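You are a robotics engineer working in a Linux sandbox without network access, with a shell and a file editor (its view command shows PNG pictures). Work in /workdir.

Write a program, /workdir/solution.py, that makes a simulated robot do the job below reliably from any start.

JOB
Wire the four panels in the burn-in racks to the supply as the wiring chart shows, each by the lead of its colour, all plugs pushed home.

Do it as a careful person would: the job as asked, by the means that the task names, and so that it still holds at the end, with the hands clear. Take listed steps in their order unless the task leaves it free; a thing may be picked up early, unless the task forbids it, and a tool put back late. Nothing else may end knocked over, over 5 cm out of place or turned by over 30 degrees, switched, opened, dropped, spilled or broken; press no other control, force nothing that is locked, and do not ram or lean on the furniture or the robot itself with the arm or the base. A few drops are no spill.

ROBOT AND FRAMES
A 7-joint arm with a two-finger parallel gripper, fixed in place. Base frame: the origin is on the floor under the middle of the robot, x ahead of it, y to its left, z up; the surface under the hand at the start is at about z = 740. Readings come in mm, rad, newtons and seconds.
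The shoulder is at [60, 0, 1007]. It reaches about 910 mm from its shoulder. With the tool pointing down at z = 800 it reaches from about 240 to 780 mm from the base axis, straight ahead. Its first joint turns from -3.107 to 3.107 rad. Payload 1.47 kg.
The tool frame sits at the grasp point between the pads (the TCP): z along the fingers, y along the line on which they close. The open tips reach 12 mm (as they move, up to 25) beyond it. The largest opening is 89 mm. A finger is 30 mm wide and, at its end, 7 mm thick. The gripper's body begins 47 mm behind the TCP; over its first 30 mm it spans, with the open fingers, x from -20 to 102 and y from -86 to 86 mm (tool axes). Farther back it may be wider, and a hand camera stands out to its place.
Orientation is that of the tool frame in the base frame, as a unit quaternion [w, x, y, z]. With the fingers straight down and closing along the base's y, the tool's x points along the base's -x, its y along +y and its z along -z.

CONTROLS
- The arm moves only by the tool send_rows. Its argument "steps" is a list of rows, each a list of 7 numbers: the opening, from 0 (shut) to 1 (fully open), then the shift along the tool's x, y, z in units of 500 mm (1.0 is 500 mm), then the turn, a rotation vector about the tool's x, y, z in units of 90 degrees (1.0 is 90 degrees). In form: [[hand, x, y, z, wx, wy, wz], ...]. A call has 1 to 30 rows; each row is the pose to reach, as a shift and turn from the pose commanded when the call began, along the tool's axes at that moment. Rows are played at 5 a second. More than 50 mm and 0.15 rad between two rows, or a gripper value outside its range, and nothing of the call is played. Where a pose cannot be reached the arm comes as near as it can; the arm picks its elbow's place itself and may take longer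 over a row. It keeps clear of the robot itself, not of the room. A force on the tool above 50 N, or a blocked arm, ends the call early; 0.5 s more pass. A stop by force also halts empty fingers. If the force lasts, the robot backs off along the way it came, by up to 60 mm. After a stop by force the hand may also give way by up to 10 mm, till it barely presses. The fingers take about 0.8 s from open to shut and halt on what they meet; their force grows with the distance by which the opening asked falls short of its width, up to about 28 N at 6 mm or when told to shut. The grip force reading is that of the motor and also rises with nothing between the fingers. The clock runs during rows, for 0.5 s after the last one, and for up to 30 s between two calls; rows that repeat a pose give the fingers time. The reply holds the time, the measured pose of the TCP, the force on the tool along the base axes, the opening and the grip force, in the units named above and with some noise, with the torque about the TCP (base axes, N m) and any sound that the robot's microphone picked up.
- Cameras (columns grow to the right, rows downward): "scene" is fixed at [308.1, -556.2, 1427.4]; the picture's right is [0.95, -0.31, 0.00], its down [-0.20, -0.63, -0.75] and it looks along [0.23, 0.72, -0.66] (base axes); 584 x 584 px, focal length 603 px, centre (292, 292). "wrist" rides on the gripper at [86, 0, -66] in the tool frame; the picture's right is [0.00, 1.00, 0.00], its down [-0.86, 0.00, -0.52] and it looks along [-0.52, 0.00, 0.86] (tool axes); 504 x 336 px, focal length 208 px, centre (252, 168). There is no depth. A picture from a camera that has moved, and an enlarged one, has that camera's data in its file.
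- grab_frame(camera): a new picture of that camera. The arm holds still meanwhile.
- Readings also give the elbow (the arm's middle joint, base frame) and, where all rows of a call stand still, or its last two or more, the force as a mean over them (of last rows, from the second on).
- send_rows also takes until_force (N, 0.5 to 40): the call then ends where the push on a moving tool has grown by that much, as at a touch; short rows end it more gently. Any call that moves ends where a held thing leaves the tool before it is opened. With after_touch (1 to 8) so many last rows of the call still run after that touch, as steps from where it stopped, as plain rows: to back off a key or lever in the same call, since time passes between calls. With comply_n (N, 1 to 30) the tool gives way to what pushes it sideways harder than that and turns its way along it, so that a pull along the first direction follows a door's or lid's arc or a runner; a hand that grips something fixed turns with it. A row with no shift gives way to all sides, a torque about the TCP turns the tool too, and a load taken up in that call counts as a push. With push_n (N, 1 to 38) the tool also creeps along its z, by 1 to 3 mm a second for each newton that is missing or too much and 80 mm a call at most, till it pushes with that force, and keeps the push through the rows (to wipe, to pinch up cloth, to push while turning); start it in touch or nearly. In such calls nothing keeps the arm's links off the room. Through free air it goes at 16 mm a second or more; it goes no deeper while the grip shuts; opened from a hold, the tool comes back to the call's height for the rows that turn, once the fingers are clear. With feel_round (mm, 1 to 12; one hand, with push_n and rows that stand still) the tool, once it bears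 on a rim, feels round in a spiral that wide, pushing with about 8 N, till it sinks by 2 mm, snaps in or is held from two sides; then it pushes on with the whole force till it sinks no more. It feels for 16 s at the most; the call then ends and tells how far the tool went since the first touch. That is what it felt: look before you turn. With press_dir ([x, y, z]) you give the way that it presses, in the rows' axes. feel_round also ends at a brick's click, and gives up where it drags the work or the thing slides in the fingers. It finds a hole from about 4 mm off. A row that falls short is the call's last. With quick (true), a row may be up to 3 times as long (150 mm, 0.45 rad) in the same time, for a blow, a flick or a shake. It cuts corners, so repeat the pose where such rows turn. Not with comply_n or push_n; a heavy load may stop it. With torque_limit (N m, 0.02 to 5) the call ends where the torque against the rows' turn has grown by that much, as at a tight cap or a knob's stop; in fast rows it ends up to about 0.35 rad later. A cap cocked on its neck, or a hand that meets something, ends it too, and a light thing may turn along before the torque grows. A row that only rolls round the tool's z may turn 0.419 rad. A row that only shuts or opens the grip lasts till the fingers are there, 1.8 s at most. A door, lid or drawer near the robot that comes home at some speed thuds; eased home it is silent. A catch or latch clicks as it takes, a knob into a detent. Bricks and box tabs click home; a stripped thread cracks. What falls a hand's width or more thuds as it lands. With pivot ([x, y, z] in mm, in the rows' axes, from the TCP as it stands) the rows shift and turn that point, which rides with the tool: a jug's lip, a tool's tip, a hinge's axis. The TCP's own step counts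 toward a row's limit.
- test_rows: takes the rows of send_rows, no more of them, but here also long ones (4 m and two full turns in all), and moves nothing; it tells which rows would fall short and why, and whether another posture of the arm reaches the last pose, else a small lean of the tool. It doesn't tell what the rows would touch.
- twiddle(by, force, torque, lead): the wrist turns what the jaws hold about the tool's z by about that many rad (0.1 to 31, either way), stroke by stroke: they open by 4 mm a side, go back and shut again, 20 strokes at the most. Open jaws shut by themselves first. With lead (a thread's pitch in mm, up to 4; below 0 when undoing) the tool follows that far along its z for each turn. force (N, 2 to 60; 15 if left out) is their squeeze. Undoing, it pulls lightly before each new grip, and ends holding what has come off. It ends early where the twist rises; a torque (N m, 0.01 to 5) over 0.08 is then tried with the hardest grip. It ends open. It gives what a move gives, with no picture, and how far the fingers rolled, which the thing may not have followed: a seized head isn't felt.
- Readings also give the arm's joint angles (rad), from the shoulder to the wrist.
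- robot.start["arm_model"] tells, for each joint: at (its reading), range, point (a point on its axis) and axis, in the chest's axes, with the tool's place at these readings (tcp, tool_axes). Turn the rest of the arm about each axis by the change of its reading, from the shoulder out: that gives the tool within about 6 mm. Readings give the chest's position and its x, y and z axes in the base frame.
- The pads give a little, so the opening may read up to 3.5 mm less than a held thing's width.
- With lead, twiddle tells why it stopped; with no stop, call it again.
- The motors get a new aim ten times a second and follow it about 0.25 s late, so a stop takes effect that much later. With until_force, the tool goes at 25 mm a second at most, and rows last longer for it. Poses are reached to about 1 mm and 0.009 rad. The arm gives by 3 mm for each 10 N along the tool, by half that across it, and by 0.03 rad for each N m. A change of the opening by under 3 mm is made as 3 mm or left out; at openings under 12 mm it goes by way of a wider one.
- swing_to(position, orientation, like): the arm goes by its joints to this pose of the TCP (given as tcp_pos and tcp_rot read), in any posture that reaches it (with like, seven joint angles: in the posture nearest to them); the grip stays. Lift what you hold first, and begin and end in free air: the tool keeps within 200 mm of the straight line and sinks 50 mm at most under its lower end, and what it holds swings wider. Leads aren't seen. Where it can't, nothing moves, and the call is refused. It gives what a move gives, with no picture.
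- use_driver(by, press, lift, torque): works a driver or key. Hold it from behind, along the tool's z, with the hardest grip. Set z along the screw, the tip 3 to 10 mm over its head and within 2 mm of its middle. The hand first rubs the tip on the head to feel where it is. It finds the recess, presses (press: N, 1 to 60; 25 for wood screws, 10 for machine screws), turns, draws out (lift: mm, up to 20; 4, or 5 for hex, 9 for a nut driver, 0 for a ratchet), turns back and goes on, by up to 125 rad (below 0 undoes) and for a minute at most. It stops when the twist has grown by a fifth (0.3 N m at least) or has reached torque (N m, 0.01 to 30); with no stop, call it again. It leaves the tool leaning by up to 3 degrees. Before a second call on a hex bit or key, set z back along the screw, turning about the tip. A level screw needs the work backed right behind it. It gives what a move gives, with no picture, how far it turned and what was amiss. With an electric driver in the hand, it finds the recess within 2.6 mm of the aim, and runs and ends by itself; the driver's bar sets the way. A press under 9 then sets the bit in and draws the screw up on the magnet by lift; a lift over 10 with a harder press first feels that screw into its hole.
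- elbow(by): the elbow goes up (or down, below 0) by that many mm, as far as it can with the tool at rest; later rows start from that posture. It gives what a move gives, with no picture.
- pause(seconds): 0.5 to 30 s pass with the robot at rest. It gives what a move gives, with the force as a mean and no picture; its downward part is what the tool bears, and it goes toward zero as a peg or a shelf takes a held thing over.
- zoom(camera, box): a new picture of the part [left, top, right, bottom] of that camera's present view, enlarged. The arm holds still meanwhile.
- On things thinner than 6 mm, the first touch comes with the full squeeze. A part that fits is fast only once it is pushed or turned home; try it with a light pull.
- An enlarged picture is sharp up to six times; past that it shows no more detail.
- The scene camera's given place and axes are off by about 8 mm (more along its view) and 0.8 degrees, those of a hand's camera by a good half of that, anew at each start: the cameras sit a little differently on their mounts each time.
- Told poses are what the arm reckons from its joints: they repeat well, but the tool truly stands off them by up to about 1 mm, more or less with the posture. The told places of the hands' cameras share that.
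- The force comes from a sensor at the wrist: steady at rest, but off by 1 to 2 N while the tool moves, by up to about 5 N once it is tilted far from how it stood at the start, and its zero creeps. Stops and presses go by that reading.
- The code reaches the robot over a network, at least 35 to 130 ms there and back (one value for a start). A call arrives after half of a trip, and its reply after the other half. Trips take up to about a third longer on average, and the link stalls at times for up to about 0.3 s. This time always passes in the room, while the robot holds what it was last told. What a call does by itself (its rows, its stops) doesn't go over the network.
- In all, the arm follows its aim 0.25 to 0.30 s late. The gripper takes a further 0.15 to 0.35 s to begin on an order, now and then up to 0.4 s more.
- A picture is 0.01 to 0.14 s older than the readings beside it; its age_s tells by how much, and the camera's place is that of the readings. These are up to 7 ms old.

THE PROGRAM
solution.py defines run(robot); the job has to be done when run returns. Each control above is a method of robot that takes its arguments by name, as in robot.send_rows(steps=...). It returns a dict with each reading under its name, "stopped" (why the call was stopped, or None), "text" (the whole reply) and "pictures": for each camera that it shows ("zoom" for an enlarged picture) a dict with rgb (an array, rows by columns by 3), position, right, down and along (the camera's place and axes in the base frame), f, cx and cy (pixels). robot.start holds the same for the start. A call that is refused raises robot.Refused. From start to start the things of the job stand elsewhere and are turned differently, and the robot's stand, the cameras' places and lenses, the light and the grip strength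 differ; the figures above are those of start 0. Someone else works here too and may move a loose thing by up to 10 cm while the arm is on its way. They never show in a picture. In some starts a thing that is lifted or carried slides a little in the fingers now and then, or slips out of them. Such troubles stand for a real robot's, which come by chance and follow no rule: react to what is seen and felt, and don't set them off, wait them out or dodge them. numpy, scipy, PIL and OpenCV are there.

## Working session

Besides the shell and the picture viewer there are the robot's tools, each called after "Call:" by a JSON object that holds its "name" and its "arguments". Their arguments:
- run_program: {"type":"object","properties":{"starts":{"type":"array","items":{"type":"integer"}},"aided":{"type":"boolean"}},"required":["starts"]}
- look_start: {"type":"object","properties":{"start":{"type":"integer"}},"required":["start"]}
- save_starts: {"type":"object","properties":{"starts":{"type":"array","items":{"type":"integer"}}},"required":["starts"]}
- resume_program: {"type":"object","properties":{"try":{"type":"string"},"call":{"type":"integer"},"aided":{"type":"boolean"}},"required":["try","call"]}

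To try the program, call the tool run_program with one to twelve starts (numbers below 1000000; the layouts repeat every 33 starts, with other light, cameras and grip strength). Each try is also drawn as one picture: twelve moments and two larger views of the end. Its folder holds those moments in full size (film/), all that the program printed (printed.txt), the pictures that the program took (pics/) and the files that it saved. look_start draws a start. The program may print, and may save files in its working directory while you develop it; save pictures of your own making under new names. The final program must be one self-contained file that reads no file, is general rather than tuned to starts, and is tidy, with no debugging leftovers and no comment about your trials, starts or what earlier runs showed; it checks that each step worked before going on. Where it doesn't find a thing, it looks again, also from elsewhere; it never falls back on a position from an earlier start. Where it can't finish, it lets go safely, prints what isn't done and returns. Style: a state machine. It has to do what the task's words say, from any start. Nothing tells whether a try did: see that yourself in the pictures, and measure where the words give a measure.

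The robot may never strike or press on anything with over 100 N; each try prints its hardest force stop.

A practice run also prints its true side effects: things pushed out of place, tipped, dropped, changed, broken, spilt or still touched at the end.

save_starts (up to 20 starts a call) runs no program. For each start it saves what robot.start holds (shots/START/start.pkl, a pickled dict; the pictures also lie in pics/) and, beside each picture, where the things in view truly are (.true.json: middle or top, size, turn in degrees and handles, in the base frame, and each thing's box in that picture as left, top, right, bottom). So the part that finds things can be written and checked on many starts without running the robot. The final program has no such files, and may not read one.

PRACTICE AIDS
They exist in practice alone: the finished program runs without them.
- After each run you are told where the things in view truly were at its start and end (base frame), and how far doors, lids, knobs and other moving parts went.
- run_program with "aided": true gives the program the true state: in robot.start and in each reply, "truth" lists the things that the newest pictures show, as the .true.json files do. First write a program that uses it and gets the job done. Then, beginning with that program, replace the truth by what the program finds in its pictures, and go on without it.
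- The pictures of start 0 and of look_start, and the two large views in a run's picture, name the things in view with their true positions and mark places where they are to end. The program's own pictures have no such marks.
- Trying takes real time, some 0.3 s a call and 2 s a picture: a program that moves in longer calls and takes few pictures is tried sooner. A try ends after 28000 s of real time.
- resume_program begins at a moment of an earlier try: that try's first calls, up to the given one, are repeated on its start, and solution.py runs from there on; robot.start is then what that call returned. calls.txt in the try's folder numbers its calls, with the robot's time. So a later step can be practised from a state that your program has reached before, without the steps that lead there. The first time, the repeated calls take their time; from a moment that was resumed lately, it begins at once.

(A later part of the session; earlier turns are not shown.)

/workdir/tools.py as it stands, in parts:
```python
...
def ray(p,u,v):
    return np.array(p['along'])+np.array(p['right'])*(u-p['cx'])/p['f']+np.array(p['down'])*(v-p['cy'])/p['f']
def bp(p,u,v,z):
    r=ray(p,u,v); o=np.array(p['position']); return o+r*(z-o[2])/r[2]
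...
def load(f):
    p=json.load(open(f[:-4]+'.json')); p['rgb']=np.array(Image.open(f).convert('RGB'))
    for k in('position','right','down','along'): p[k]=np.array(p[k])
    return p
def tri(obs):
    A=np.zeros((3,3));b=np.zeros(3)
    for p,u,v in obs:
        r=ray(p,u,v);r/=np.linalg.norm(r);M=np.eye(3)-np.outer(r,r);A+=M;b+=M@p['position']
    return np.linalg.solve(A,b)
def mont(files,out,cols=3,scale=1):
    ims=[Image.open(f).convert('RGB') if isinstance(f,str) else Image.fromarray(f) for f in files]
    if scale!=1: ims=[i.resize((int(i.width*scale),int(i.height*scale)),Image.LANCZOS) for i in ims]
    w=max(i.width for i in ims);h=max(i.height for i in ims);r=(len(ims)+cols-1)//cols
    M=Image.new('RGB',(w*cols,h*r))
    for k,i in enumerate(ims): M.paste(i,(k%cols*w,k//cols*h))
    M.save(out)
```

View /workdir/v/a.png

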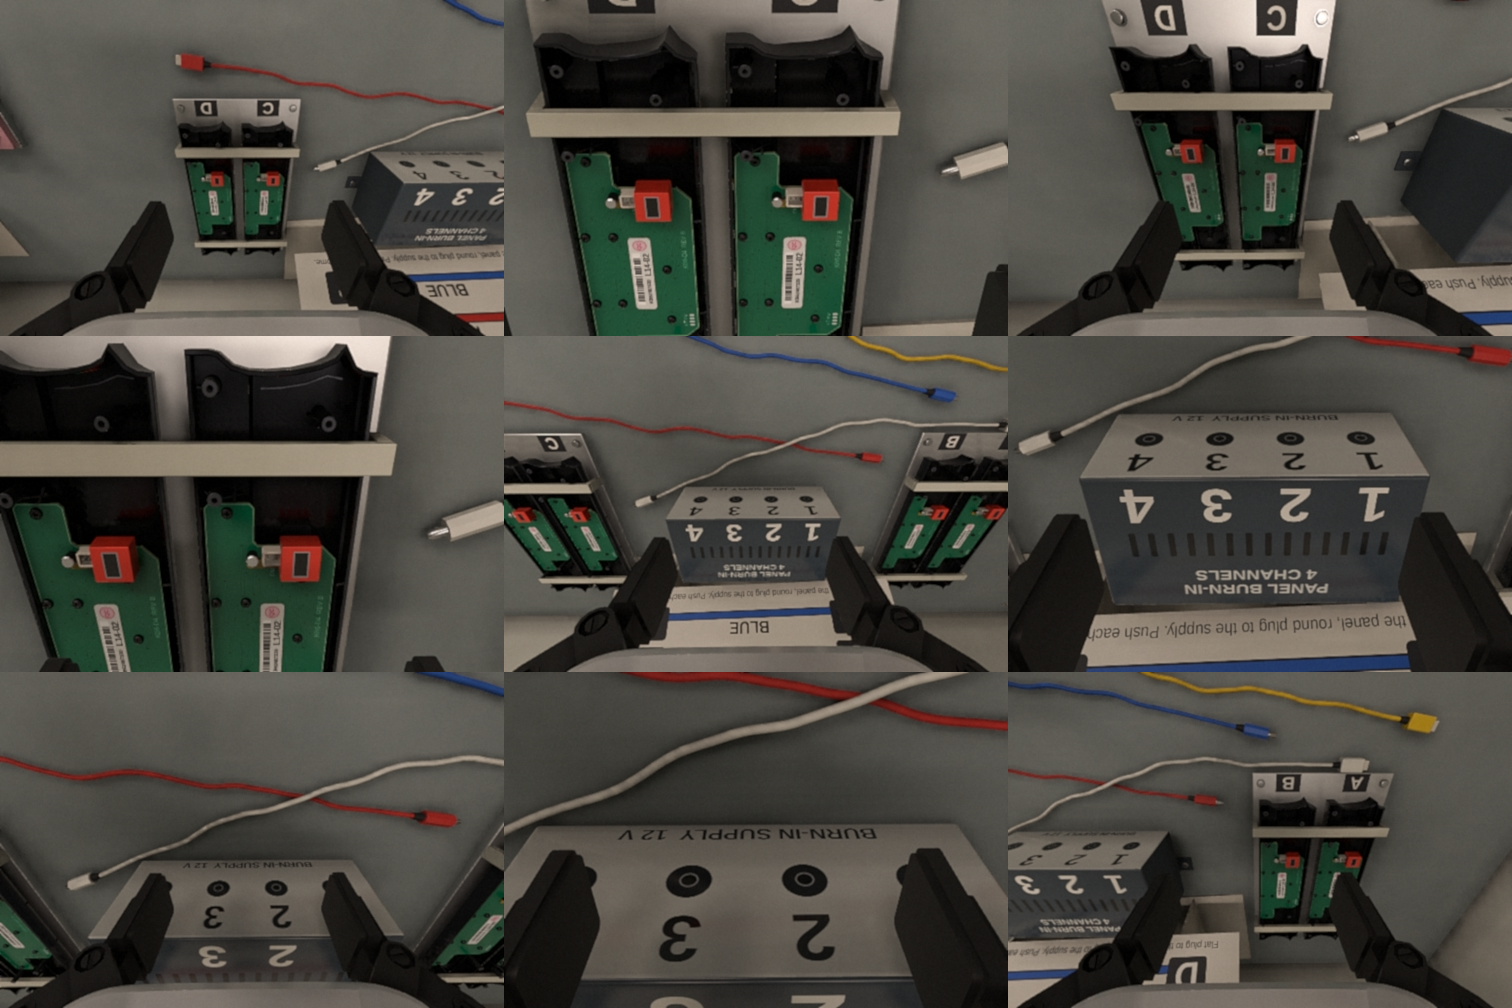

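View /workdir/v/b.png

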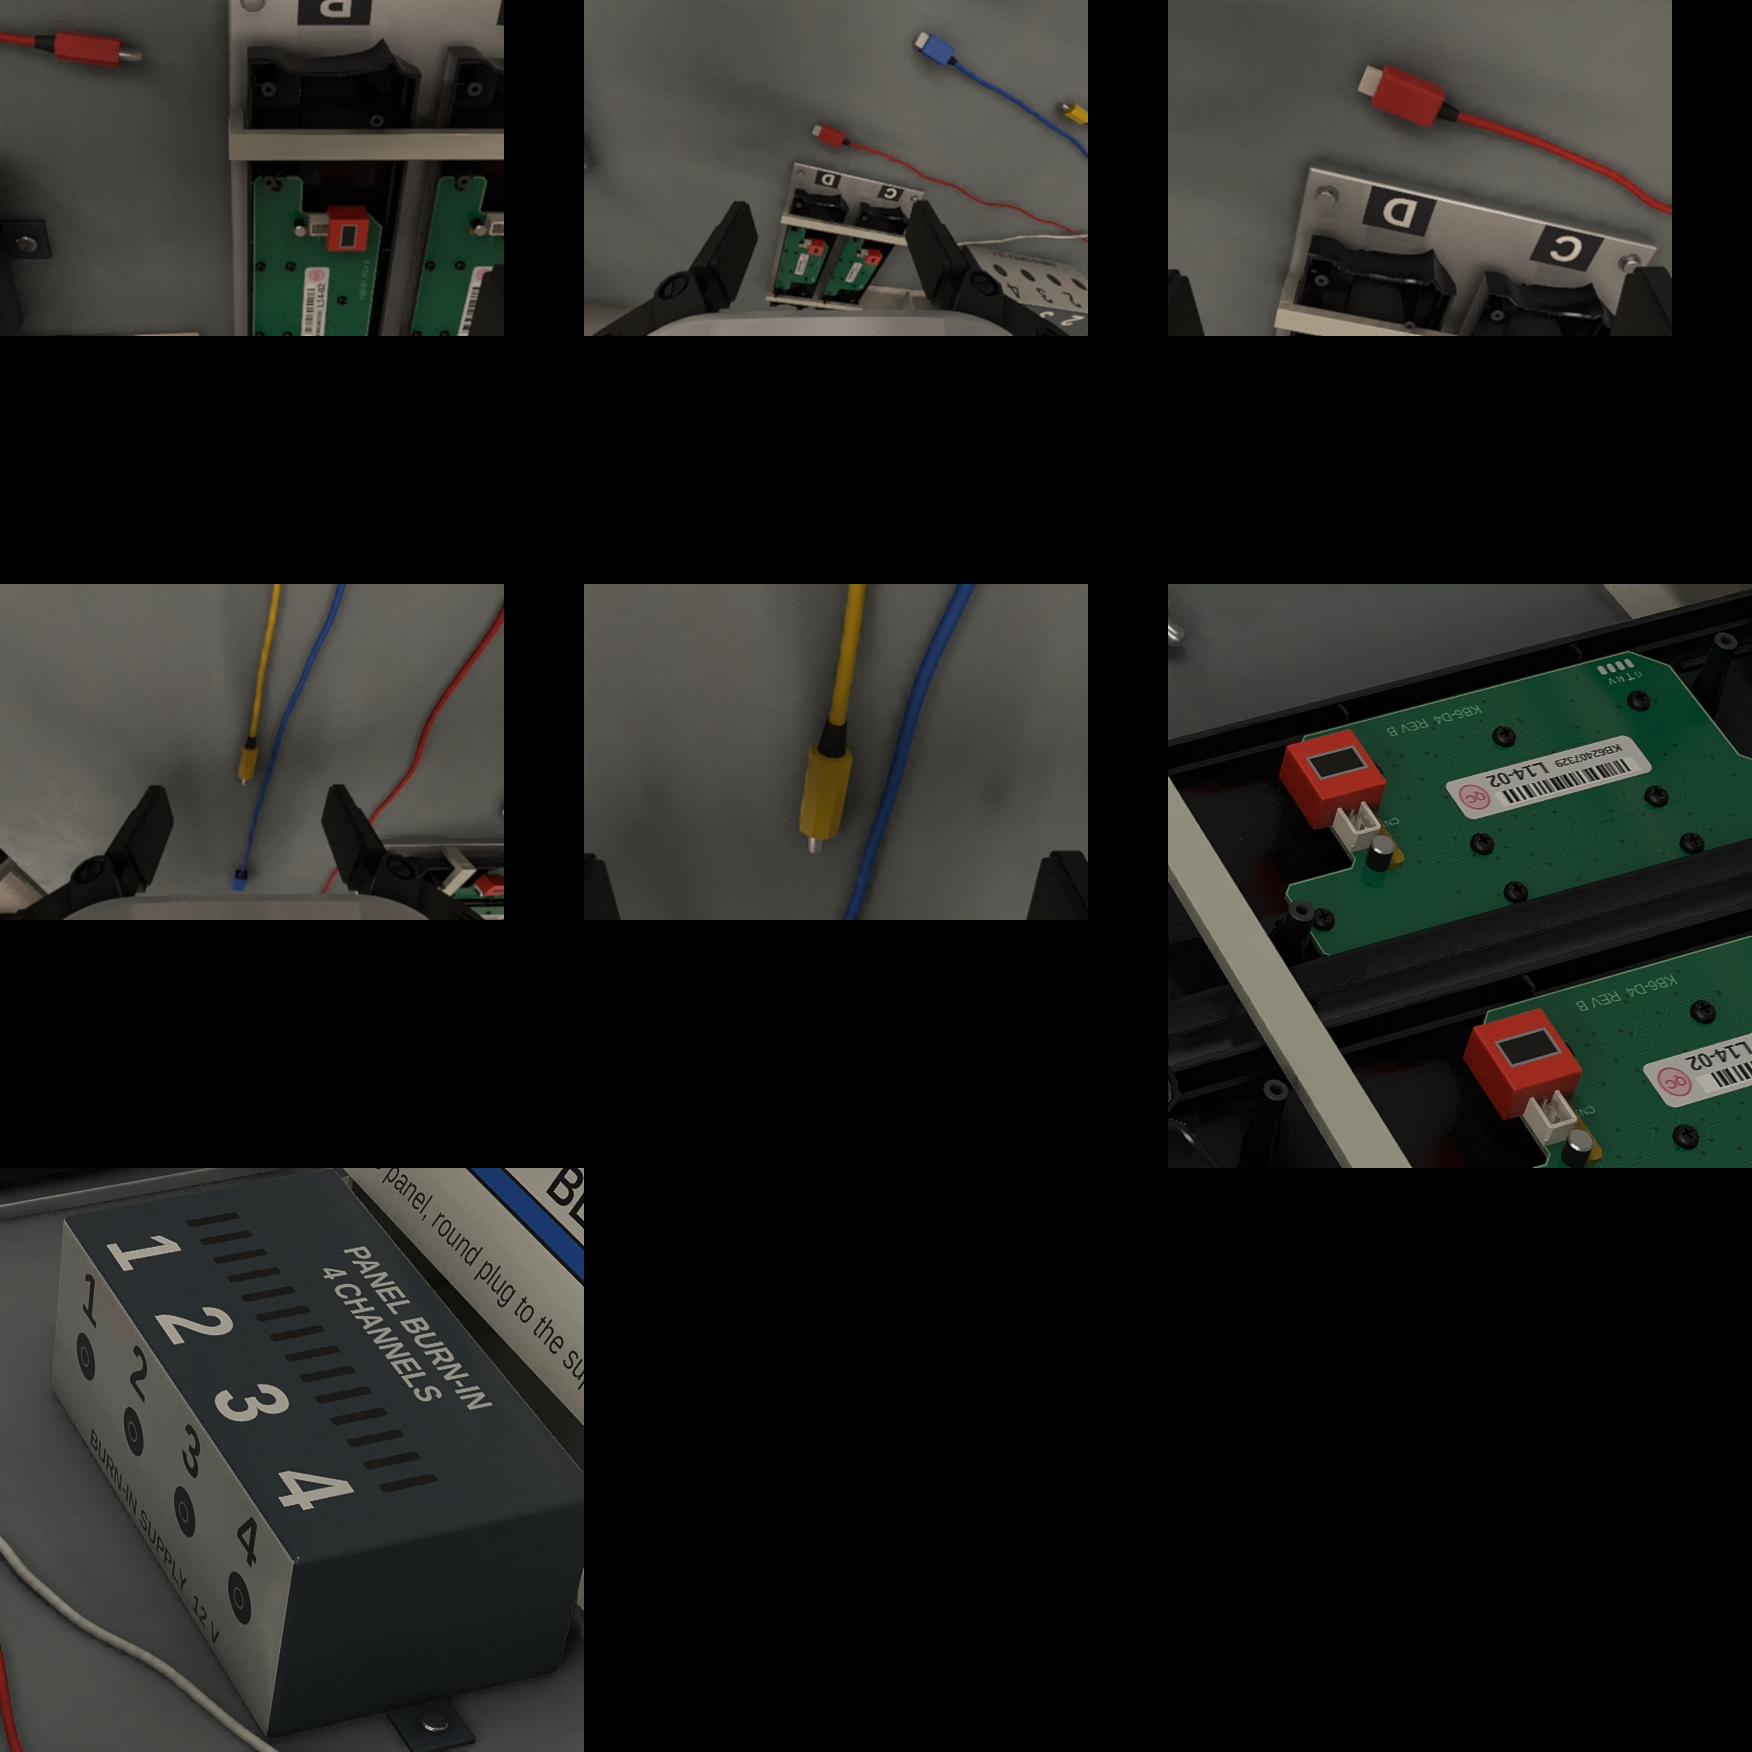

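```bash
cd /workdir; cat > kin.py <<'E'
import numpy as np
from scipy.spatial.transform import Rotation as Rot
def quatR(q): return Rot.from_quat([q[1],q[2],q[3],q[0]]).as_matrix()
def Rquat(R):
    x,y,z,w=Rot.from_matrix(R).as_quat(); return [float(w),float(x),float(y),float(z)]
DOWN=np.diag([-1.,1,-1])
def Rx(a): return Rot.from_euler('x',a,degrees=True).as_matrix()
def Rz(a): return Rot.from_euler('z',a,degrees=True).as_matrix()
def Ry(a): return Rot.from_euler('y',a,degrees=True).as_matrix()
def rod(a,t):
    K=np.array([[0,-a[2],a[1]],[a[2],0,-a[0]],[-a[1],a[0],0]]); return np.eye(3)+np.sin(t)*K+(1-np.cos(t))*K@K
class Kin:
    def __init__(s,start):
        m=start['arm_model']; C=np.array(start['chest axes']).T; o=np.array(start['chest position'])
        s.at=np.array(m['at']); s.lo,s.hi=np.array(m['range']).T
        s.pt=np.array(m['point'])@C.T+o; ax=np.array(m['axis'])@C.T; s.ax=ax/np.linalg.norm(ax,axis=1)[:,None]
        s.tcp=C@np.array(m['tcp'])+o; s.R0=Rot.from_matrix(C@np.array(m['tool_axes']).T).as_matrix()
    def fk(s,q):
        R=np.eye(3);t=np.zeros(3);P=[];A=[]
        for i in range(7):
            P.append(R@s.pt[i]+t);A.append(R@s.ax[i])
            r=rod(s.ax[i],q[i]-s.at[i]); t=t+R@(s.pt[i]-r@s.pt[i]); R=R@r
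        return R@s.tcp+t,R@s.R0,np.array(P),np.array(A)
    def ik(s,p,R,q0,pref=None,it=60):
        q=np.array(q0,float)
        for k in range(it):
            c,Rc,P,A=s.fk(q)
            e=np.r_[(p-c)/300,Rot.from_matrix(R@Rc.T).as_rotvec()]
            J=np.vstack([np.cross(A,c-P).T/300,A.T])
            Ji=J.T@np.linalg.inv(J@J.T+1e-4*np.eye(6))
            dq=Ji@e
            if pref is not None and k<it-10: dq+=(np.eye(7)-Ji@J)@(pref-q)*0.3
            dq*=min(1,0.4/max(1e-9,np.abs(dq).max()))
            q=np.clip(q+dq,s.lo+0.03,s.hi-0.03)
            if np.abs(dq).max()<1e-4: break
        return q,np.linalg.norm(e)
E
python3 -c "
from kin import *
import pickle
np.set_printoptions(precision=3,suppress=True,linewidth=150)
d=pickle.load(open('shots/0/start.pkl','rb')); K=Kin(d)
p,R,P,A=K.fk(np.zeros(7)); print(p,R,P,A,sep='\n')
print(K.fk([1.897, -0.74, -1.833, 1.627, -0.73, 1.354, -2.976])[:2])
for s in range(20):
    e=pickle.load(open(f'shots/{s}/start.pkl','rb')); print(s,e['joint angles'],Kin(e).fk(np.zeros(7))[0],e['chest position'],Kin(e).pt[0])
"
cat kin.py > solution.py; cat >> solution.py <<'E'
class Arm:
    def __init__(s,robot):
        s.r=robot; s.upd(robot.start); s.g=1.0; s.K=Kin(robot.start)
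    def upd(s,d):
        s.d=d; s.p=np.array(d['tcp_pos'],float); s.R=quatR(d['tcp_rot']); s.q=np.array(d['joint angles']); return d
    def go(s,p,R,g=None,step=45,**kw):
        if g is not None: s.g=g
        dp=s.R.T@(np.array(p,float)-s.p); w=Rot.from_matrix(s.R.T@R).as_rotvec()
        n=int(max(1,np.ceil(np.linalg.norm(dp)/step),np.ceil(np.linalg.norm(w)/0.14)))
        rows=[[s.g,*(dp*k/n/500),*(w*k/n/(np.pi/2))] for k in range(1,n+1)]
        d=s.upd(s.r.send_rows(steps=[[float(x) for x in r] for r in rows],**kw))
        print('go',np.round(p),'->',d['tcp_pos'],d['stopped'],d['joint angles'],d['gripper_width'],d['wrist_force'])
        return d
    def swing(s,p,R):
        p=np.array(p,float); best=None
        for j7 in(-2,0,2):
            pref=np.array([np.arctan2(p[1],p[0]-60),0,0,1.2,0,1.2,j7])
            q,e=s.K.ik(p,R,pref,pref)
            c=e*100+np.abs(q-pref)[[2,4]].sum()
            if best is None or c<best[0]: best=(c,q)
        d=s.upd(s.r.swing_to(position=p.tolist(),orientation=Rquat(R),like=best[1].tolist()))
        print('swing',best[1].round(2),d['text'])
def proj(p,X):
    d=np.asarray(X,float)-np.array(p['position']); z=d@np.array(p['along'])
    return np.stack([p['cx']+p['f']*(d@np.array(p['right']))/z,p['cy']+p['f']*(d@np.array(p['down']))/z],-1)
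def run(robot):
    a=Arm(robot); sc=robot.start['pictures']['scene']
    def zs(X,h):
        u,v=proj(sc,X); robot.zoom(camera='scene',box=[int(u-h),int(v-h),int(u+h),int(v+h)])
    al=sc['along']; P=sc['position']+al*560
    # side view: tool y along the view, tool z down in the picture
    R=np.stack([np.cross(-al,sc['down']),-al,sc['down']],1)
    R=Rot.from_matrix(R).as_matrix(); P=P+sc['down']*90
    print(P,R)
    a.swing(P,R); a.go(P,R,g=15/89); a.go(P,R); print('POSE',a.p.tolist(),a.R.tolist())
    zs(P-R[:,2]*90,170); zs(P,50)
    R2=R@Rz(-90)
    a.go(P,R2); print('POSE',a.p.tolist(),a.R.tolist())
    zs(P-R[:,2]*90,170); zs(P,50)
    robot.grab_frame(camera='wrist'); robot.zoom(camera='wrist',box=[168,150,336,262])
    a.go(P,R2,g=0); a.go(P,R2); zs(P,50); robot.zoom(camera='wrist',box=[168,150,336,262])
    a.go(P,R2,g=0.4); a.go(P,R2); zs(P,50); robot.zoom(camera='wrist',box=[168,150,336,262])
E
```

```text
[ -40.992    0.06  1889.353]
[[-1. -0. -0.]
 [ 0. -1.  0.]
 [-0.  0.  1.]]
[[  60.1     -0.012 1007.1  ]
 [  60.1     -0.012 1007.1  ]
 [  60.101    0.003 1300.077]
 [ 112.623    0.014 1300.12 ]
 [  35.122   -0.001 1642.546]
 [  35.122   -0.001 1642.546]
 [ -40.972    0.015 1739.552]]
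[[ 0.  0.  1.]
 [ 0.  1.  0.]
 [-0. -0.  1.]
 [ 0.  1.  0.]
 [-0. -0.  1.]
 [ 0.  1. -0.]
 [-0.  0.  1.]]
(array([ 599.988, -160.58 ,  949.775]), array([[-1.   , -0.003, -0.001],
       [-0.003,  1.   , -0.   ],
       [ 0.001, -0.   , -1.   ]]))
0 [1.098, -0.674, -0.511, 2.269, -0.312, 1.484, -2.433] [ -40.992    0.06  1889.353] [0.1, -0.0, 1007.1] [  60.1     -0.012 1007.1  ]
1 [1.36, -0.799, -0.744, 2.073, -0.511, 1.698, -2.424] [ -41.065   -0.029 1889.189] [-0.1, -0.0, 1006.9] [  59.9     -0.012 1006.9  ]
2 [-0.702, -0.227, 0.086, 2.075, 0.019, 1.292, 2.519] [ -40.764   -0.001 1889.368] [0.1, -0.1, 1007.1] [  60.1     -0.112 1007.1  ]
3 [0.689, -0.101, -0.002, 1.845, -0.002, 1.401, -2.457] [ -40.707    0.122 1889.331] [0.2, 0.1, 1007.1] [  60.2      0.088 1007.1  ]
4 [0.855, -0.232, -0.232, 1.922, -0.054, 1.445, -2.508] [ -40.966   -0.088 1889.335] [0.0, -0.1, 1007.1] [  60.      -0.112 1007.1  ]
5 [-0.649, -0.052, 0.009, 1.918, 0.0, 1.276, 2.499] [ -40.914    0.004 1889.437] [0.1, -0.0, 1007.1] [  60.1     -0.012 1007.1  ]
6 [-1.621, -0.794, 0.951, 2.021, 0.621, 1.639, 2.346] [ -40.844    0.192 1889.088] [0.1, 0.0, 1006.9] [  60.1     -0.012 1006.9  ]
7 [1.679, -0.527, -1.229, 1.969, -0.501, 1.391, -2.541] [ -40.914    0.197 1889.278] [-0.0, 0.1, 1007.0] [  60.       0.088 1007.   ]
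8 [1.695, -0.801, -1.307, 1.845, -0.768, 1.566, -2.641] [ -41.119    0.151 1889.184] [0.0, 0.2, 1006.9] [  60.       0.188 1006.9  ]
9 [-0.845, -0.171, 0.328, 1.826, 0.054, 1.478, 2.616] [ -41.054    0.097 1889.319] [-0.1, 0.1, 1007.1] [  59.9      0.088 1007.1  ]
10 [0.805, 0.049, 0.023, 1.634, -0.002, 1.461, -2.313] [ -40.983    0.095 1889.379] [0.0, 0.0, 1007.0] [  60.    0. 1007.]
11 [0.656, -0.124, -0.003, 1.955, 0.0, 1.311, -2.491] [ -41.297   -0.039 1889.188] [-0.1, -0.0, 1007.0] [  59.9     -0.012 1007.   ]
12 [0.717, -0.175, -0.099, 1.983, -0.017, 1.332, -2.519] [ -41.018    0.065 1889.271] [-0.1, 0.0, 1007.0] [  59.9     -0.012 1007.   ]
13 [-0.728, -0.234, 0.136, 2.011, 0.031, 1.363, 2.539] [ -41.039    0.027 1889.339] [0.0, 0.0, 1007.0] [  60.    0. 1007.]
14 [1.11, -0.569, -0.506, 2.297, -0.271, 1.367, -2.412] [ -40.743   -0.091 1889.236] [0.2, -0.1, 1006.8] [  60.2     -0.112 1006.8  ]
15 [-0.454, -0.012, 0.002, 1.649, 0.0, 1.504, 2.69] [ -40.885   -0.006 1889.305] [0.1, 0.1, 1007.0] [  60.1      0.088 1007.   ]
16 [1.089, -0.112, 0.021, 1.974, 0.003, 1.278, -2.033] [ -40.901    0.223 1889.377] [-0.0, 0.2, 1007.1] [  60.       0.188 1007.1  ]
17 [-1.611, -1.068, 0.794, 2.039, 0.724, 1.909, 2.271] [ -40.888   -0.066 1889.34 ] [0.1, -0.1, 1007.0] [  60.1     -0.112 1007.   ]
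18 [0.923, -0.208, -0.344, 1.843, -0.07, 1.494, -2.55] [ -40.83    -0.157 1889.253] [0.1, -0.1, 1007.0] [  60.1     -0.112 1007.   ]
19 [0.812, 0.047, 0.023, 1.637, -0.002, 1.457, -2.309] [ -40.976    0.049 1889.389] [-0.1, -0.1, 1007.1] [  59.9   -0.1 1007.1]
```

Call:
{"name": "run_program", "arguments": {"starts": [0]}}

```text
start 0: the program ran to its end; ended at 15 s after 18 calls; force stops 0; side effects: none; picture: runs/004_start0/film.png
truly, at the start (base frame, mm): red test lead middle [572.0, 33.0, 742.0]; flat red plug middle [533.0, -225.0, 746.0], turned -122.0 degrees; round red plug middle [609.0, 292.0, 746.0], turned -7.0 degrees; yellow test lead middle [483.0, 270.0, 742.0]; flat yellow plug middle [524.0, 527.0, 746.0], turned -150.0 degrees; round yellow plug middle [442.0, 11.0, 746.0], turned -7.0 degrees; blue test lead middle [481.0, 99.0, 742.0]; flat blue plug middle [430.0, -157.0, 746.0], turned -135.0 degrees; round blue plug middle [532.0, 356.0, 746.0], turned -10.0 degrees; white test lead middle [595.0, 208.0, 743.0]; flat white plug middle [567.0, 464.0, 746.0], turned 15.0 degrees; round white plug middle [677.0, -38.0, 746.0], turned -160.0 degrees
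truly, at the end (base frame, mm): red test lead middle [572.0, 33.0, 742.0]; flat red plug middle [533.0, -225.0, 746.0], turned -122.0 degrees; yellow test lead middle [483.0, 270.0, 742.0]; flat yellow plug middle [524.0, 527.0, 746.0], turned -150.0 degrees; blue test lead middle [481.0, 99.0, 742.0]; flat blue plug middle [430.0, -157.0, 746.0], turned -135.0 degrees; white test lead middle [595.0, 208.0, 743.0]; round white plug middle [677.0, -38.0, 746.0], turned -160.0 degrees; terminal block middle [513.0, -518.0, 764.0], turned -90.0 degrees; striped relay middle [565.0, -516.0, 764.0], turned -90.0 degrees; heat sink middle [617.0, -520.0, 775.0], turned -90.0 degrees
[ 419.027 -211.372  990.962] [[ 9.51941610e-01 -2.30492509e-01 -2.01693764e-01]
 [-3.06279561e-01 -7.16476723e-01 -6.26780613e-01]
 [-4.06507938e-05  6.58433223e-01 -7.52639150e-01]]
swing [-0.32 -0.16  0.14  2.26 -0.74  1.25  0.44] clock: 4.0
tcp_pos: [418.8, -211.5, 991.1]
tcp_rot: [0.348, 0.924, -0.146, -0.054]
wrist_force: [-1.1, 0.7, -0.8]
wrist_torque: [-0.16, -0.11, 0.13]
gripper_width: 88.9
grasp_force: 0.0
joint angles: [-0.234, -0.155, 0.056, 2.255, -0.749, 1.258, 0.452]
elbow: [66.9, 0.8, 1305.0]
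chest position: [0.1, -0.0, 1007.1]
chest axes: [[1.0, 0.0, 0.0], [0.0, 1.0, 0.0], [0.0, 0.0, 1.0]]
go [ 419. -211.  991.] -> [418.6, -211.7, 990.8] None [-0.234, -0.155, 0.056, 2.257, -0.749, 1.257, 0.452] 14.7 [-1.1, 0.7, -0.9]
go [ 419. -211.  991.] -> [420.1, -210.8, 990.9] None [-0.234, -0.152, 0.058, 2.251, -0.747, 1.258, 0.454] 14.7 [-1.7, 0.7, -1.0]
POSE [420.1, -210.8, 990.9] [[0.9512800471567351, -0.2317085009222184, -0.20341445986423423], [-0.3083281876581857, -0.7149379366526525, -0.6275328480886609], [-2.40187105755435e-05, 0.6596778890755898, -0.7515484562474166]]
go [ 419. -211.  991.] -> [418.9, -212.0, 991.4] None [-0.154, -0.161, -0.024, 2.257, -0.754, 1.26, -1.129] 14.7 [-1.0, 0.5, -0.9]
POSE [418.9, -212.0, 991.4] [[0.22101876139798649, 0.9554473007069875, -0.19563016812810702], [0.7232476454570438, -0.29514102275850007, -0.6243433510704739], [-0.654265657398386, -0.0034974643383546278, -0.7562567138824353]]
go [ 419. -211.  991.] -> [418.5, -211.2, 991.2] None [-0.154, -0.157, -0.019, 2.258, -0.761, 1.265, -1.103] 0.0 [-1.2, 0.9, -0.7]
go [ 419. -211.  991.] -> [419.4, -211.7, 990.1] None [-0.155, -0.15, -0.023, 2.25, -0.75, 1.265, -1.115] 0.0 [-1.4, 0.7, -1.0]
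go [ 419. -211.  991.] -> [419.0, -210.4, 991.2] None [-0.152, -0.152, -0.019, 2.251, -0.756, 1.272, -1.11] 36.1 [-1.6, 0.9, -0.9]
go [ 419. -211.  991.] -> [418.8, -211.8, 991.3] None [-0.155, -0.164, -0.024, 2.262, -0.757, 1.255, -1.115] 36.1 [-1.6, 0.6, -0.7]
```

```bash
cd /workdir; python3 -c "
from tools import *
f=sorted(glob.glob('runs/004_start0/pics/*.png'))
f=[x for x in f if '000_' not in x]; print(f)
mont([f[i] for i in (0,1,2,3,6,8)],'v/a.png'); mont([f[i] for i in (4,5,7,9)],'v/b.png',2)
for x in f: print(x,load(x)['f'],load(x)['cx'],load(x)['cy'])"
```

```text
['runs/004_start0/pics/005_zoom.png', 'runs/004_start0/pics/006_zoom.png', 'runs/004_start0/pics/008_zoom.png', 'runs/004_start0/pics/009_zoom.png', 'runs/004_start0/pics/010_wrist.png', 'runs/004_start0/pics/011_zoom.png', 'runs/004_start0/pics/015_zoom.png', 'runs/004_start0/pics/016_zoom.png', 'runs/004_start0/pics/019_zoom.png', 'runs/004_start0/pics/020_zoom.png']
runs/004_start0/pics/005_zoom.png 1035.6 293.7 293.7
runs/004_start0/pics/006_zoom.png 3521.2 297.8 -268.6
runs/004_start0/pics/008_zoom.png 1035.6 293.7 293.7
runs/004_start0/pics/009_zoom.png 3521.2 297.8 -268.6
runs/004_start0/pics/010_wrist.png 207.9 252.0 168.0
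runs/004_start0/pics/011_zoom.png 623.7 252.0 54.0
runs/004_start0/pics/015_zoom.png 3521.2 297.8 -268.6
runs/004_start0/pics/016_zoom.png 623.7 252.0 54.0
runs/004_start0/pics/019_zoom.png 3521.2 297.8 -268.6
runs/004_start0/pics/020_zoom.png 623.7 252.0 54.0
```

View /workdir/v/a.png

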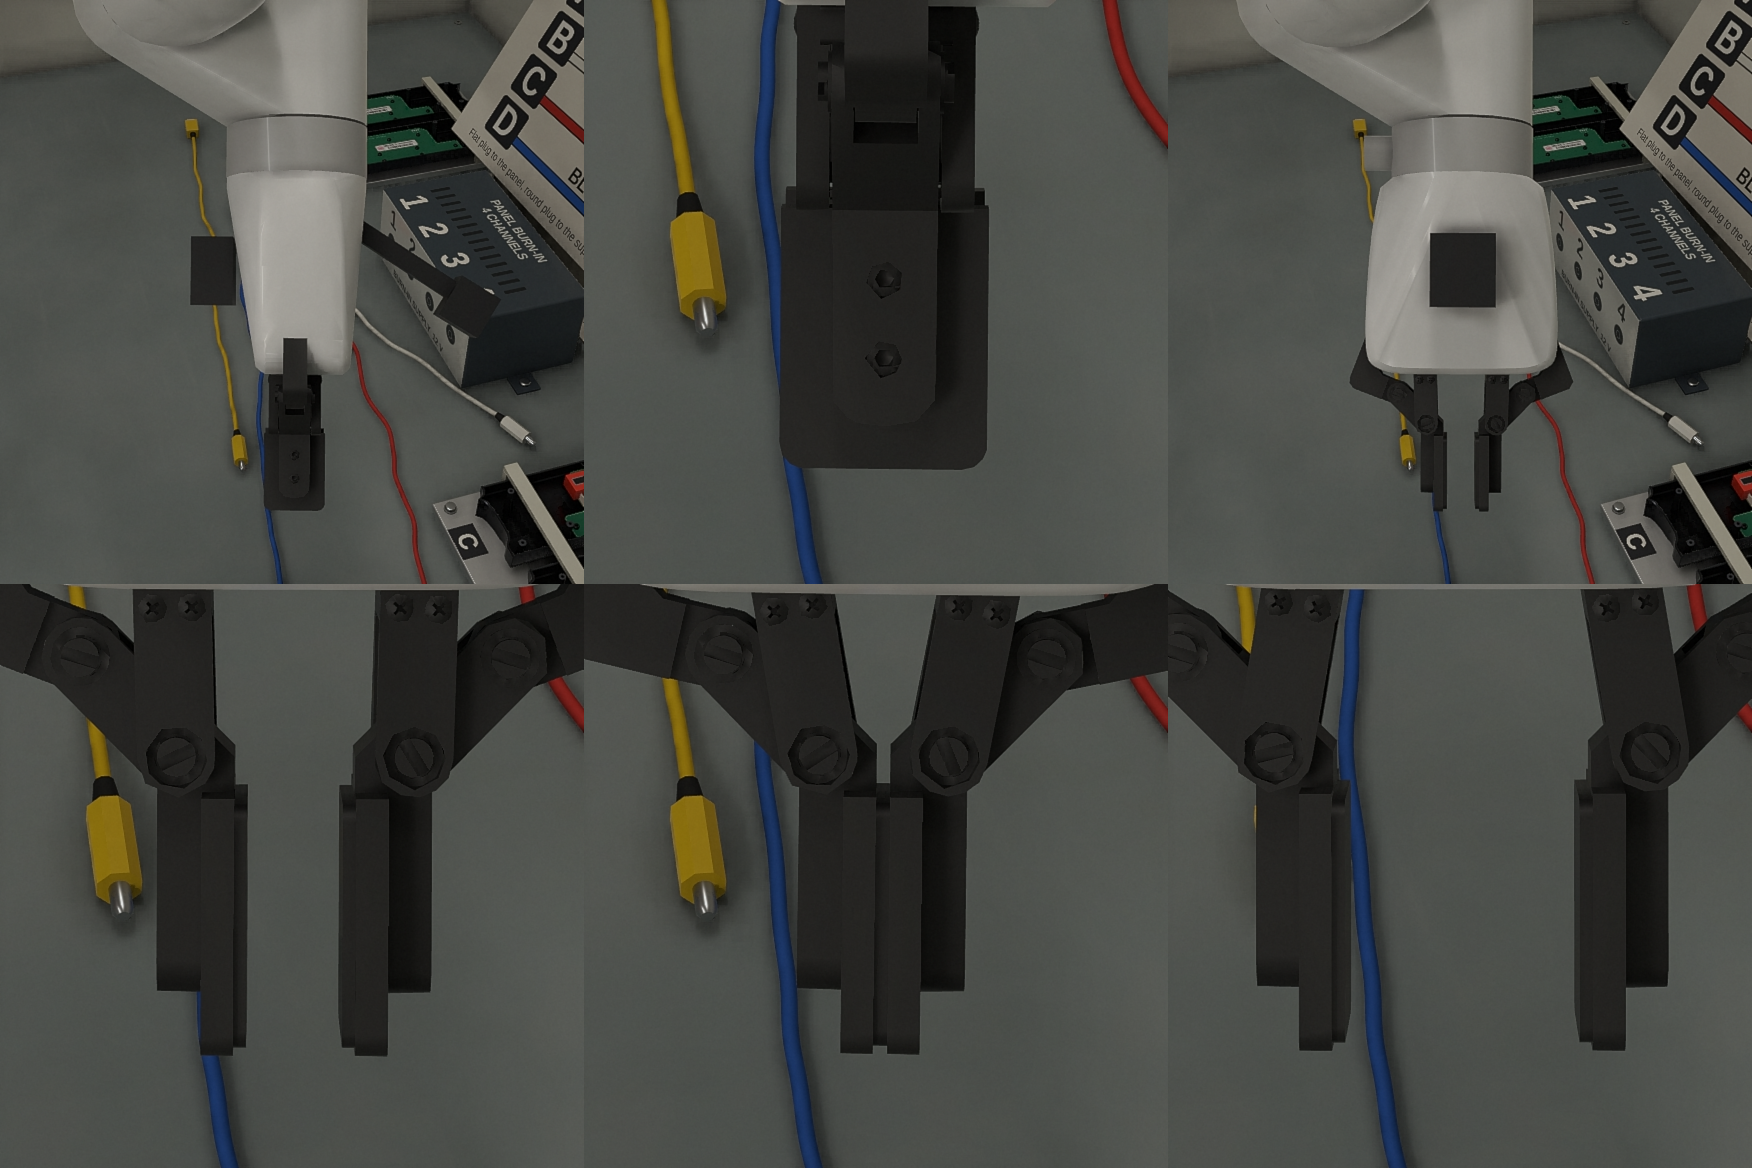

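View /workdir/v/b.png

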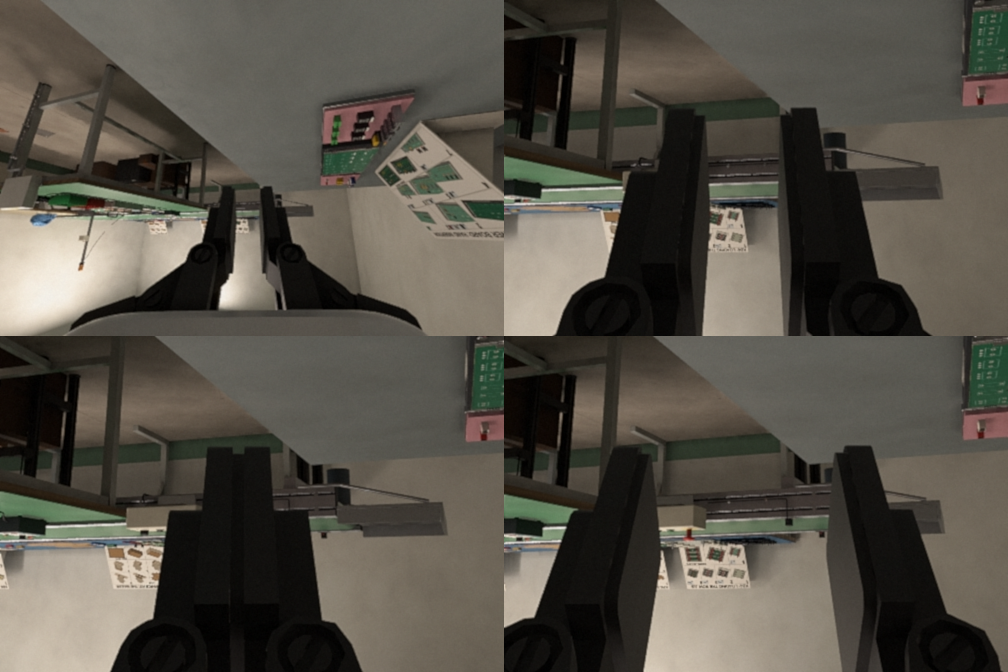

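```bash
cd /workdir; python3 -c "
from tools import *
np.set_printoptions(precision=1,suppress=True)
L=lambda n:load(f'runs/003_start0/pics/{n}.png')
a,b=L('003_zoom'),L('006_zoom')
print('D',tri([(a,652.5-504,207),(b,112.5,566-336)]))
print('C',tri([(a,819.5-504,207),(b,301,565-336)]))
print('bar top edge L',tri([(a,897-504,116),(b,393,455-336)]))
c,d,e=L('010_zoom'),L('013_zoom'),L('009_wrist')
for n,p,q in [('s3',(1218-1008,439-336),(688-504,880-672)),('s2',(1290-1008,438-336),(804-504,879-672))]:
    print(n,tri([(c,*p),(d,*q)]))
s3=tri([(c,210,103),(d,184,208)])
def onx(p,u,v,x):
    r=ray(p,u,v);return p['position']+r*(x-p['position'][0])/r[0]
for n,p in [('s4',(1148,439)),('s1',(1360,437)),('topR',(1082,478)),('topL',(1428,475)),('botR',(1114,414)),('botL',(1393,413))]:
    print(n,onx(c,p[0]-1008,p[1]-336,s3[0]))
g=L('016_zoom'); print('B',bp(g,348,236,778))
"

```

```text
D [ 692.5 -212.7  756.6]
C [ 689.  -128.3  761.9]
bar top edge L [642.6 -94.2 755.7]
s3 [658.  101.4 768.6]
s2 [655.5 150.1 771.1]
s4 [658.   52.2 768. ]
s1 [658.  198.1 765.6]
topR [658.   23.8 814. ]
topL [658.  229.4 811.3]
botR [658.   17.2 729.7]
botL [658.  230.9 728.8]
B [676.6 396.8 778. ]
```

```bash
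cd /workdir; cat > dev.py <<'E'
import pickle
np.set_printoptions(precision=2,suppress=True,linewidth=170)
def proj(p,X):
    d=np.asarray(X,float)-np.array(p['position']); z=d@np.array(p['along'])
    return np.stack([p['cx']+p['f']*(d@np.array(p['right']))/z,p['cy']+p['f']*(d@np.array(p['down']))/z],-1)
def rv(R): return Rot.from_matrix(R).as_rotvec()
class Arm:
    def __init__(s,robot):
        s.r=robot; s.upd(robot.start); s.g=s.d['gripper_width']/89; s.K=Kin(robot.start); s.cp=s.p.copy(); s.cR=s.R.copy(); s.shots=[]
    def upd(s,d):
        s.d=d; s.p=np.array(d['tcp_pos'],float); s.R=quatR(d['tcp_rot']); s.q=np.array(d['joint angles']); return d
    def rep(s,tag,p,R):
        d=s.d
        extra=[l for l in d['text'].split('\n') if l.split(':')[0] not in('clock','tcp_pos','tcp_rot','wrist_force','wrist_torque','gripper_width','grasp_force','joint angles','elbow','chest position','chest axes',"joints allow a turn about the tool's z of")]
        print(tag,np.round(p,1),'err',s.p-p,np.degrees(rv(s.R@R.T)),d['stopped'],'w',d['gripper_width'],d['grasp_force'],'F',d['wrist_force'],d['wrist_torque'],extra)
    def go(s,p,R=None,g=None,step=45,hold=0,**kw):
        if g is not None: s.g=g
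        if R is None: R=s.cR
        p=np.array(p,float)
        dp=s.cR.T@(p-s.cp); w=rv(s.cR.T@R)
        n=int(max(1,np.ceil(np.linalg.norm(dp)/step),np.ceil(np.linalg.norm(w)/0.14)))
        rows=[[min(1,s.g),*(dp*k/n/500),*(w*k/n/(np.pi/2))] for k in list(range(1,n+1))+[n]*hold]
        d=s.upd(s.r.send_rows(steps=[[float(x) for x in r] for r in rows],**kw))
        s.rep('go',p,R)
        if d['stopped'] or 'push_n' in kw or np.linalg.norm(s.p-p)>6: s.cp,s.cR=s.p.copy(),s.R.copy()
        else: s.cp,s.cR=p,R
        return d
    def swing(s,p,R):
        p=np.array(p,float); best=None
        for j7 in(-2,0,2):
          for j5 in (-1,0,1):
            pref=np.array([np.arctan2(p[1],p[0]-60),0,0,1.2,j5,1.2,j7])
            q,e=s.K.ik(p,R,pref,pref)
            c=e*100+np.abs(q[2])+0.3*np.abs(q-s.q).sum()
            if best is None or c<best[0]: best=(c,q)
        d=s.upd(s.r.swing_to(position=p.tolist(),orientation=Rquat(R),like=best[1].tolist()))
        s.cp,s.cR=p,R
        s.rep('swing',p,R); print('    q',best[1],s.q)
    def cam(s):
        a=np.array([-0.517,0,0.856]); r=np.array([0,1.,0])
        return dict(position=s.p+s.R@[86,0,-66],along=s.R@a,right=s.R@r,down=s.R@np.cross(a,r),f=207.9,cx=252,cy=168)
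    def shot(s,X=None,z=1,tag=''):
        if X is None: pic=s.r.grab_frame(camera='wrist')['pictures']['wrist']
        else:
            u,v=proj(s.cam(),X); w,h=504/z,336/z; l=np.clip(u-w/2,0,504-w); t=np.clip(v-h/2,0,336-h)
            pic=s.r.zoom(camera='wrist',box=[int(l),int(t),int(l)+int(w),int(t)+int(h)])['pictures']['zoom']
        pic=dict(pic,p=s.p.copy(),R=s.R.copy(),q=s.q.copy(),tag=tag,w=s.d['gripper_width']); s.shots.append(pic); return pic
    def scene(s,X,h=49,sc=None):
        sc=sc or s.r.start['pictures'].get('scene') or pickle.load(open('/workdir/shots/0/start.pkl','rb'))['pictures']['scene']
        u,v=proj(sc,X); u=np.clip(u,h,584-h); v=np.clip(v,h,584-h)
        s.r.zoom(camera='scene',box=[int(u-h),int(v-h),int(u+h),int(v+h)])
    def save(s): pickle.dump(s.shots,open('shots.pkl','wb'))
def tool(yaw,tilt):
    """tool x points along yaw; tilt>0 leans the fingers toward +x (camera up)"""
    return Rz(yaw)@Ry(-tilt)@np.diag([1.,-1,-1])
def aim(X,dist,yaw,tilt):
    R=tool(yaw,tilt); c=np.array(X)-R@np.array([-0.517,0,0.856])*dist
    return c-R@np.array([86,0,-66.]),R
E
cat kin.py dev.py > solution.py; cat >> solution.py <<'E'
def run(robot):
    a=Arm(robot)
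    S=np.array([657,125,770.]);CD=np.array([690,-170,765.]);AB=np.array([685,430,765.])
    V=[(CD,260,-90,30),(CD,230,-60,40),(CD,230,-140,10),(CD,200,-160,-10),(CD,230,-100,0),(S,260,-150,-10),(S,260,-120,-10),(S,260,120,-10),(S,240,150,-15),(S,300,90,25),(AB,260,90,45),(AB,260,150,0),(AB,260,60,55),(AB,260,-120,-15),(AB,260,-90,-15)]
    for X,d,y,t in V:
        p,R=aim(X,d,y,t)
        if X is S: p[0]-=50
        try: a.swing(p,R)
        except robot.Refused as e: print('refused',p,e); continue
        a.shot(X,2)
        a.shot()
    a.swing([450,0,950],tool(0,0))
    for k in range(12):
        a.go(a.cp+np.array([[0,0,0],[0.5,0,0],[0.5,0,0],[0.5,0,0],[0,1,0],[0,1,0],[0,-1,0],[0,-1,0],[30,0,0],[-30,0,0],[0,0,-40],[0,0,40]][k]))
    a.save()
E
```

```text
(no output)
```

Call:
{"name": "run_program", "arguments": {"starts": [0]}}

```text
start 0: the program ran to its end; ended at 55 s after 56 calls; force stops 0; side effects: none; picture: runs/005_start0/film.png
truly, at the start (base frame, mm): red test lead middle [572.0, 33.0, 742.0]; flat red plug middle [533.0, -225.0, 746.0], turned -122.0 degrees; round red plug middle [609.0, 292.0, 746.0], turned -7.0 degrees; yellow test lead middle [483.0, 270.0, 742.0]; flat yellow plug middle [524.0, 527.0, 746.0], turned -150.0 degrees; round yellow plug middle [442.0, 11.0, 746.0], turned -7.0 degrees; blue test lead middle [481.0, 99.0, 742.0]; flat blue plug middle [430.0, -157.0, 746.0], turned -135.0 degrees; round blue plug middle [532.0, 356.0, 746.0], turned -10.0 degrees; white test lead middle [595.0, 208.0, 743.0]; flat white plug middle [567.0, 464.0, 746.0], turned 15.0 degrees; round white plug middle [677.0, -38.0, 746.0], turned -160.0 degrees
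truly, at the end (base frame, mm): red test lead middle [572.0, 33.0, 742.0]; flat red plug middle [533.0, -225.0, 746.0], turned -122.0 degrees; round red plug middle [609.0, 292.0, 746.0], turned -7.0 degrees; yellow test lead middle [483.0, 270.0, 742.0]; flat yellow plug middle [524.0, 527.0, 746.0], turned -150.0 degrees; round yellow plug middle [442.0, 11.0, 746.0], turned -7.0 degrees; blue test lead middle [481.0, 99.0, 742.0]; flat blue plug middle [430.0, -157.0, 746.0], turned -135.0 degrees; round blue plug middle [532.0, 356.0, 746.0], turned -10.0 degrees; white test lead middle [595.0, 208.0, 743.0]; flat white plug middle [567.0, 464.0, 746.0], turned 15.0 degrees; round white plug middle [677.0, -38.0, 746.0], turned -160.0 degrees; wiring chart middle [882.0, 126.0, 908.0], turned -87.0 degrees
.77  0.09  1.29  0.85  0.98 -1.7 ] [ 0.27  0.77  0.09  1.28  0.84  0.99 -1.69]
refused [643.07 454.21 921.56] it found no way there; nothing moved
swing [634.8 343.  894.5] err [ 0.04 -0.09  0.34] [-0.06 -0.24  0.12] None w 88.9 0.0 F [-1.3, -1.3, 0.1] [0.08, -0.09, -0.06] []
    q [ 0.44  0.46  0.04  1.87  1.69  0.45 -2.07] [ 0.42  0.46  0.07  1.87  1.69  0.44 -2.08]
swing [641.4 354.4 903.7] err [ 0.95 -0.3  -0.49] [ 0.15 -0.03 -0.19] None w 88.9 0.1 F [-0.3, -0.2, -0.4] [0.05, -0.06, 0.0] []
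    q [ 0.55  0.62 -0.05  1.44  0.21  0.88  2.49] [ 0.56  0.62 -0.07  1.44  0.23  0.87  2.48]
swing [685.  342.7 903.7] err [-0.6   0.19  1.21] [-0.05 -0.18  0.14] None w 88.9 0.1 F [-0.4, -0.5, 0.0] [0.07, -0.06, -0.02] []
    q [0.38 0.87 0.09 0.98 0.18 1.18 1.95] [0.4  0.87 0.06 0.99 0.21 1.18 1.93]
swing [450.   0. 950.] err [-0.9 -0.5  0.2] [0.   0.11 0.  ] None w 88.9 0.1 F [-0.5, 0.0, 0.3] [0.0, -0.06, 0.0] []
    q [ 0.   -0.25  0.    2.35 -0.    1.04 -0.  ] [ 0.01 -0.25 -0.01  2.35 -0.    1.04  0.  ]
go [450.   0. 950.] err [-0.6 -0.   0.2] [-0.11  0.23 -0.11] None w 88.9 0.1 F [0.3, 0.0, -0.1] [-0.01, 0.04, 0.0] ['mean force: [0.03, -0.02, -0.04]']
go [450.5   0.  950. ] err [ 0.  -0.1  0.1] [-0.11  0.23 -0.11] None w 88.9 0.2 F [0.0, -0.1, 0.1] [0.02, -0.01, -0.01] []
go [451.   0. 950.] err [-0.4  0.8  0.2] [-0.11  0.23  0.  ] None w 88.9 0.0 F [-0.2, 0.2, -0.2] [-0.03, -0.04, 0.0] []
go [451.5   0.  950. ] err [-0.9  0.7  0.2] [-0.11  0.23 -0.11] None w 88.9 0.0 F [0.0, -0.1, 0.2] [0.02, 0.0, -0.01] []
go [451.5   1.  950. ] err [-0.4  0.8  0.2] [-0.11  0.23  0.  ] None w 88.9 0.1 F [-0.2, 0.1, 0.0] [-0.02, -0.03, 0.0] []
go [451.5   2.  950. ] err [-0.4  0.9  0.2] [-0.11  0.23 -0.11] None w 88.9 0.0 F [-0.1, 0.1, 0.4] [-0.01, -0.02, 0.0] []
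go [451.5   1.  950. ] err [-0.6  0.8  0.2] [-0.11  0.23 -0.11] None w 88.9 0.2 F [-0.2, 0.0, 0.2] [0.01, -0.04, 0.0] []
go [451.5   0.  950. ] err [0.3 0.6 0.2] [-0.11  0.23 -0.11] None w 88.9 0.1 F [-0.3, 0.2, 0.0] [-0.01, -0.05, 0.0] []
go [481.5   0.  950. ] err [-0.2  0.5  0.2] [-0.11  0.34 -0.11] None w 88.9 0.2 F [-0.3, 0.1, 0.1] [-0.02, -0.06, -0.01] []
go [451.5   0.  950. ] err [-0.7  0.2  0.3] [-0.11  0.   -0.11] None w 88.9 0.0 F [0.0, 0.2, 0.3] [-0.01, 0.01, 0.0] []
go [451.5   0.  910. ] err [-0.4  0.4  0.3] [-0.11  0.11  0.  ] None w 88.9 0.0 F [0.0, -0.1, 0.3] [0.01, -0.02, 0.0] []
go [451.5   0.  950. ] err [-0.4  0.   0.2] [-0.11  0.11  0.  ] None w 88.9 0.1 F [-0.3, 0.0, 0.0] [0.0, -0.06, 0.0] []
```

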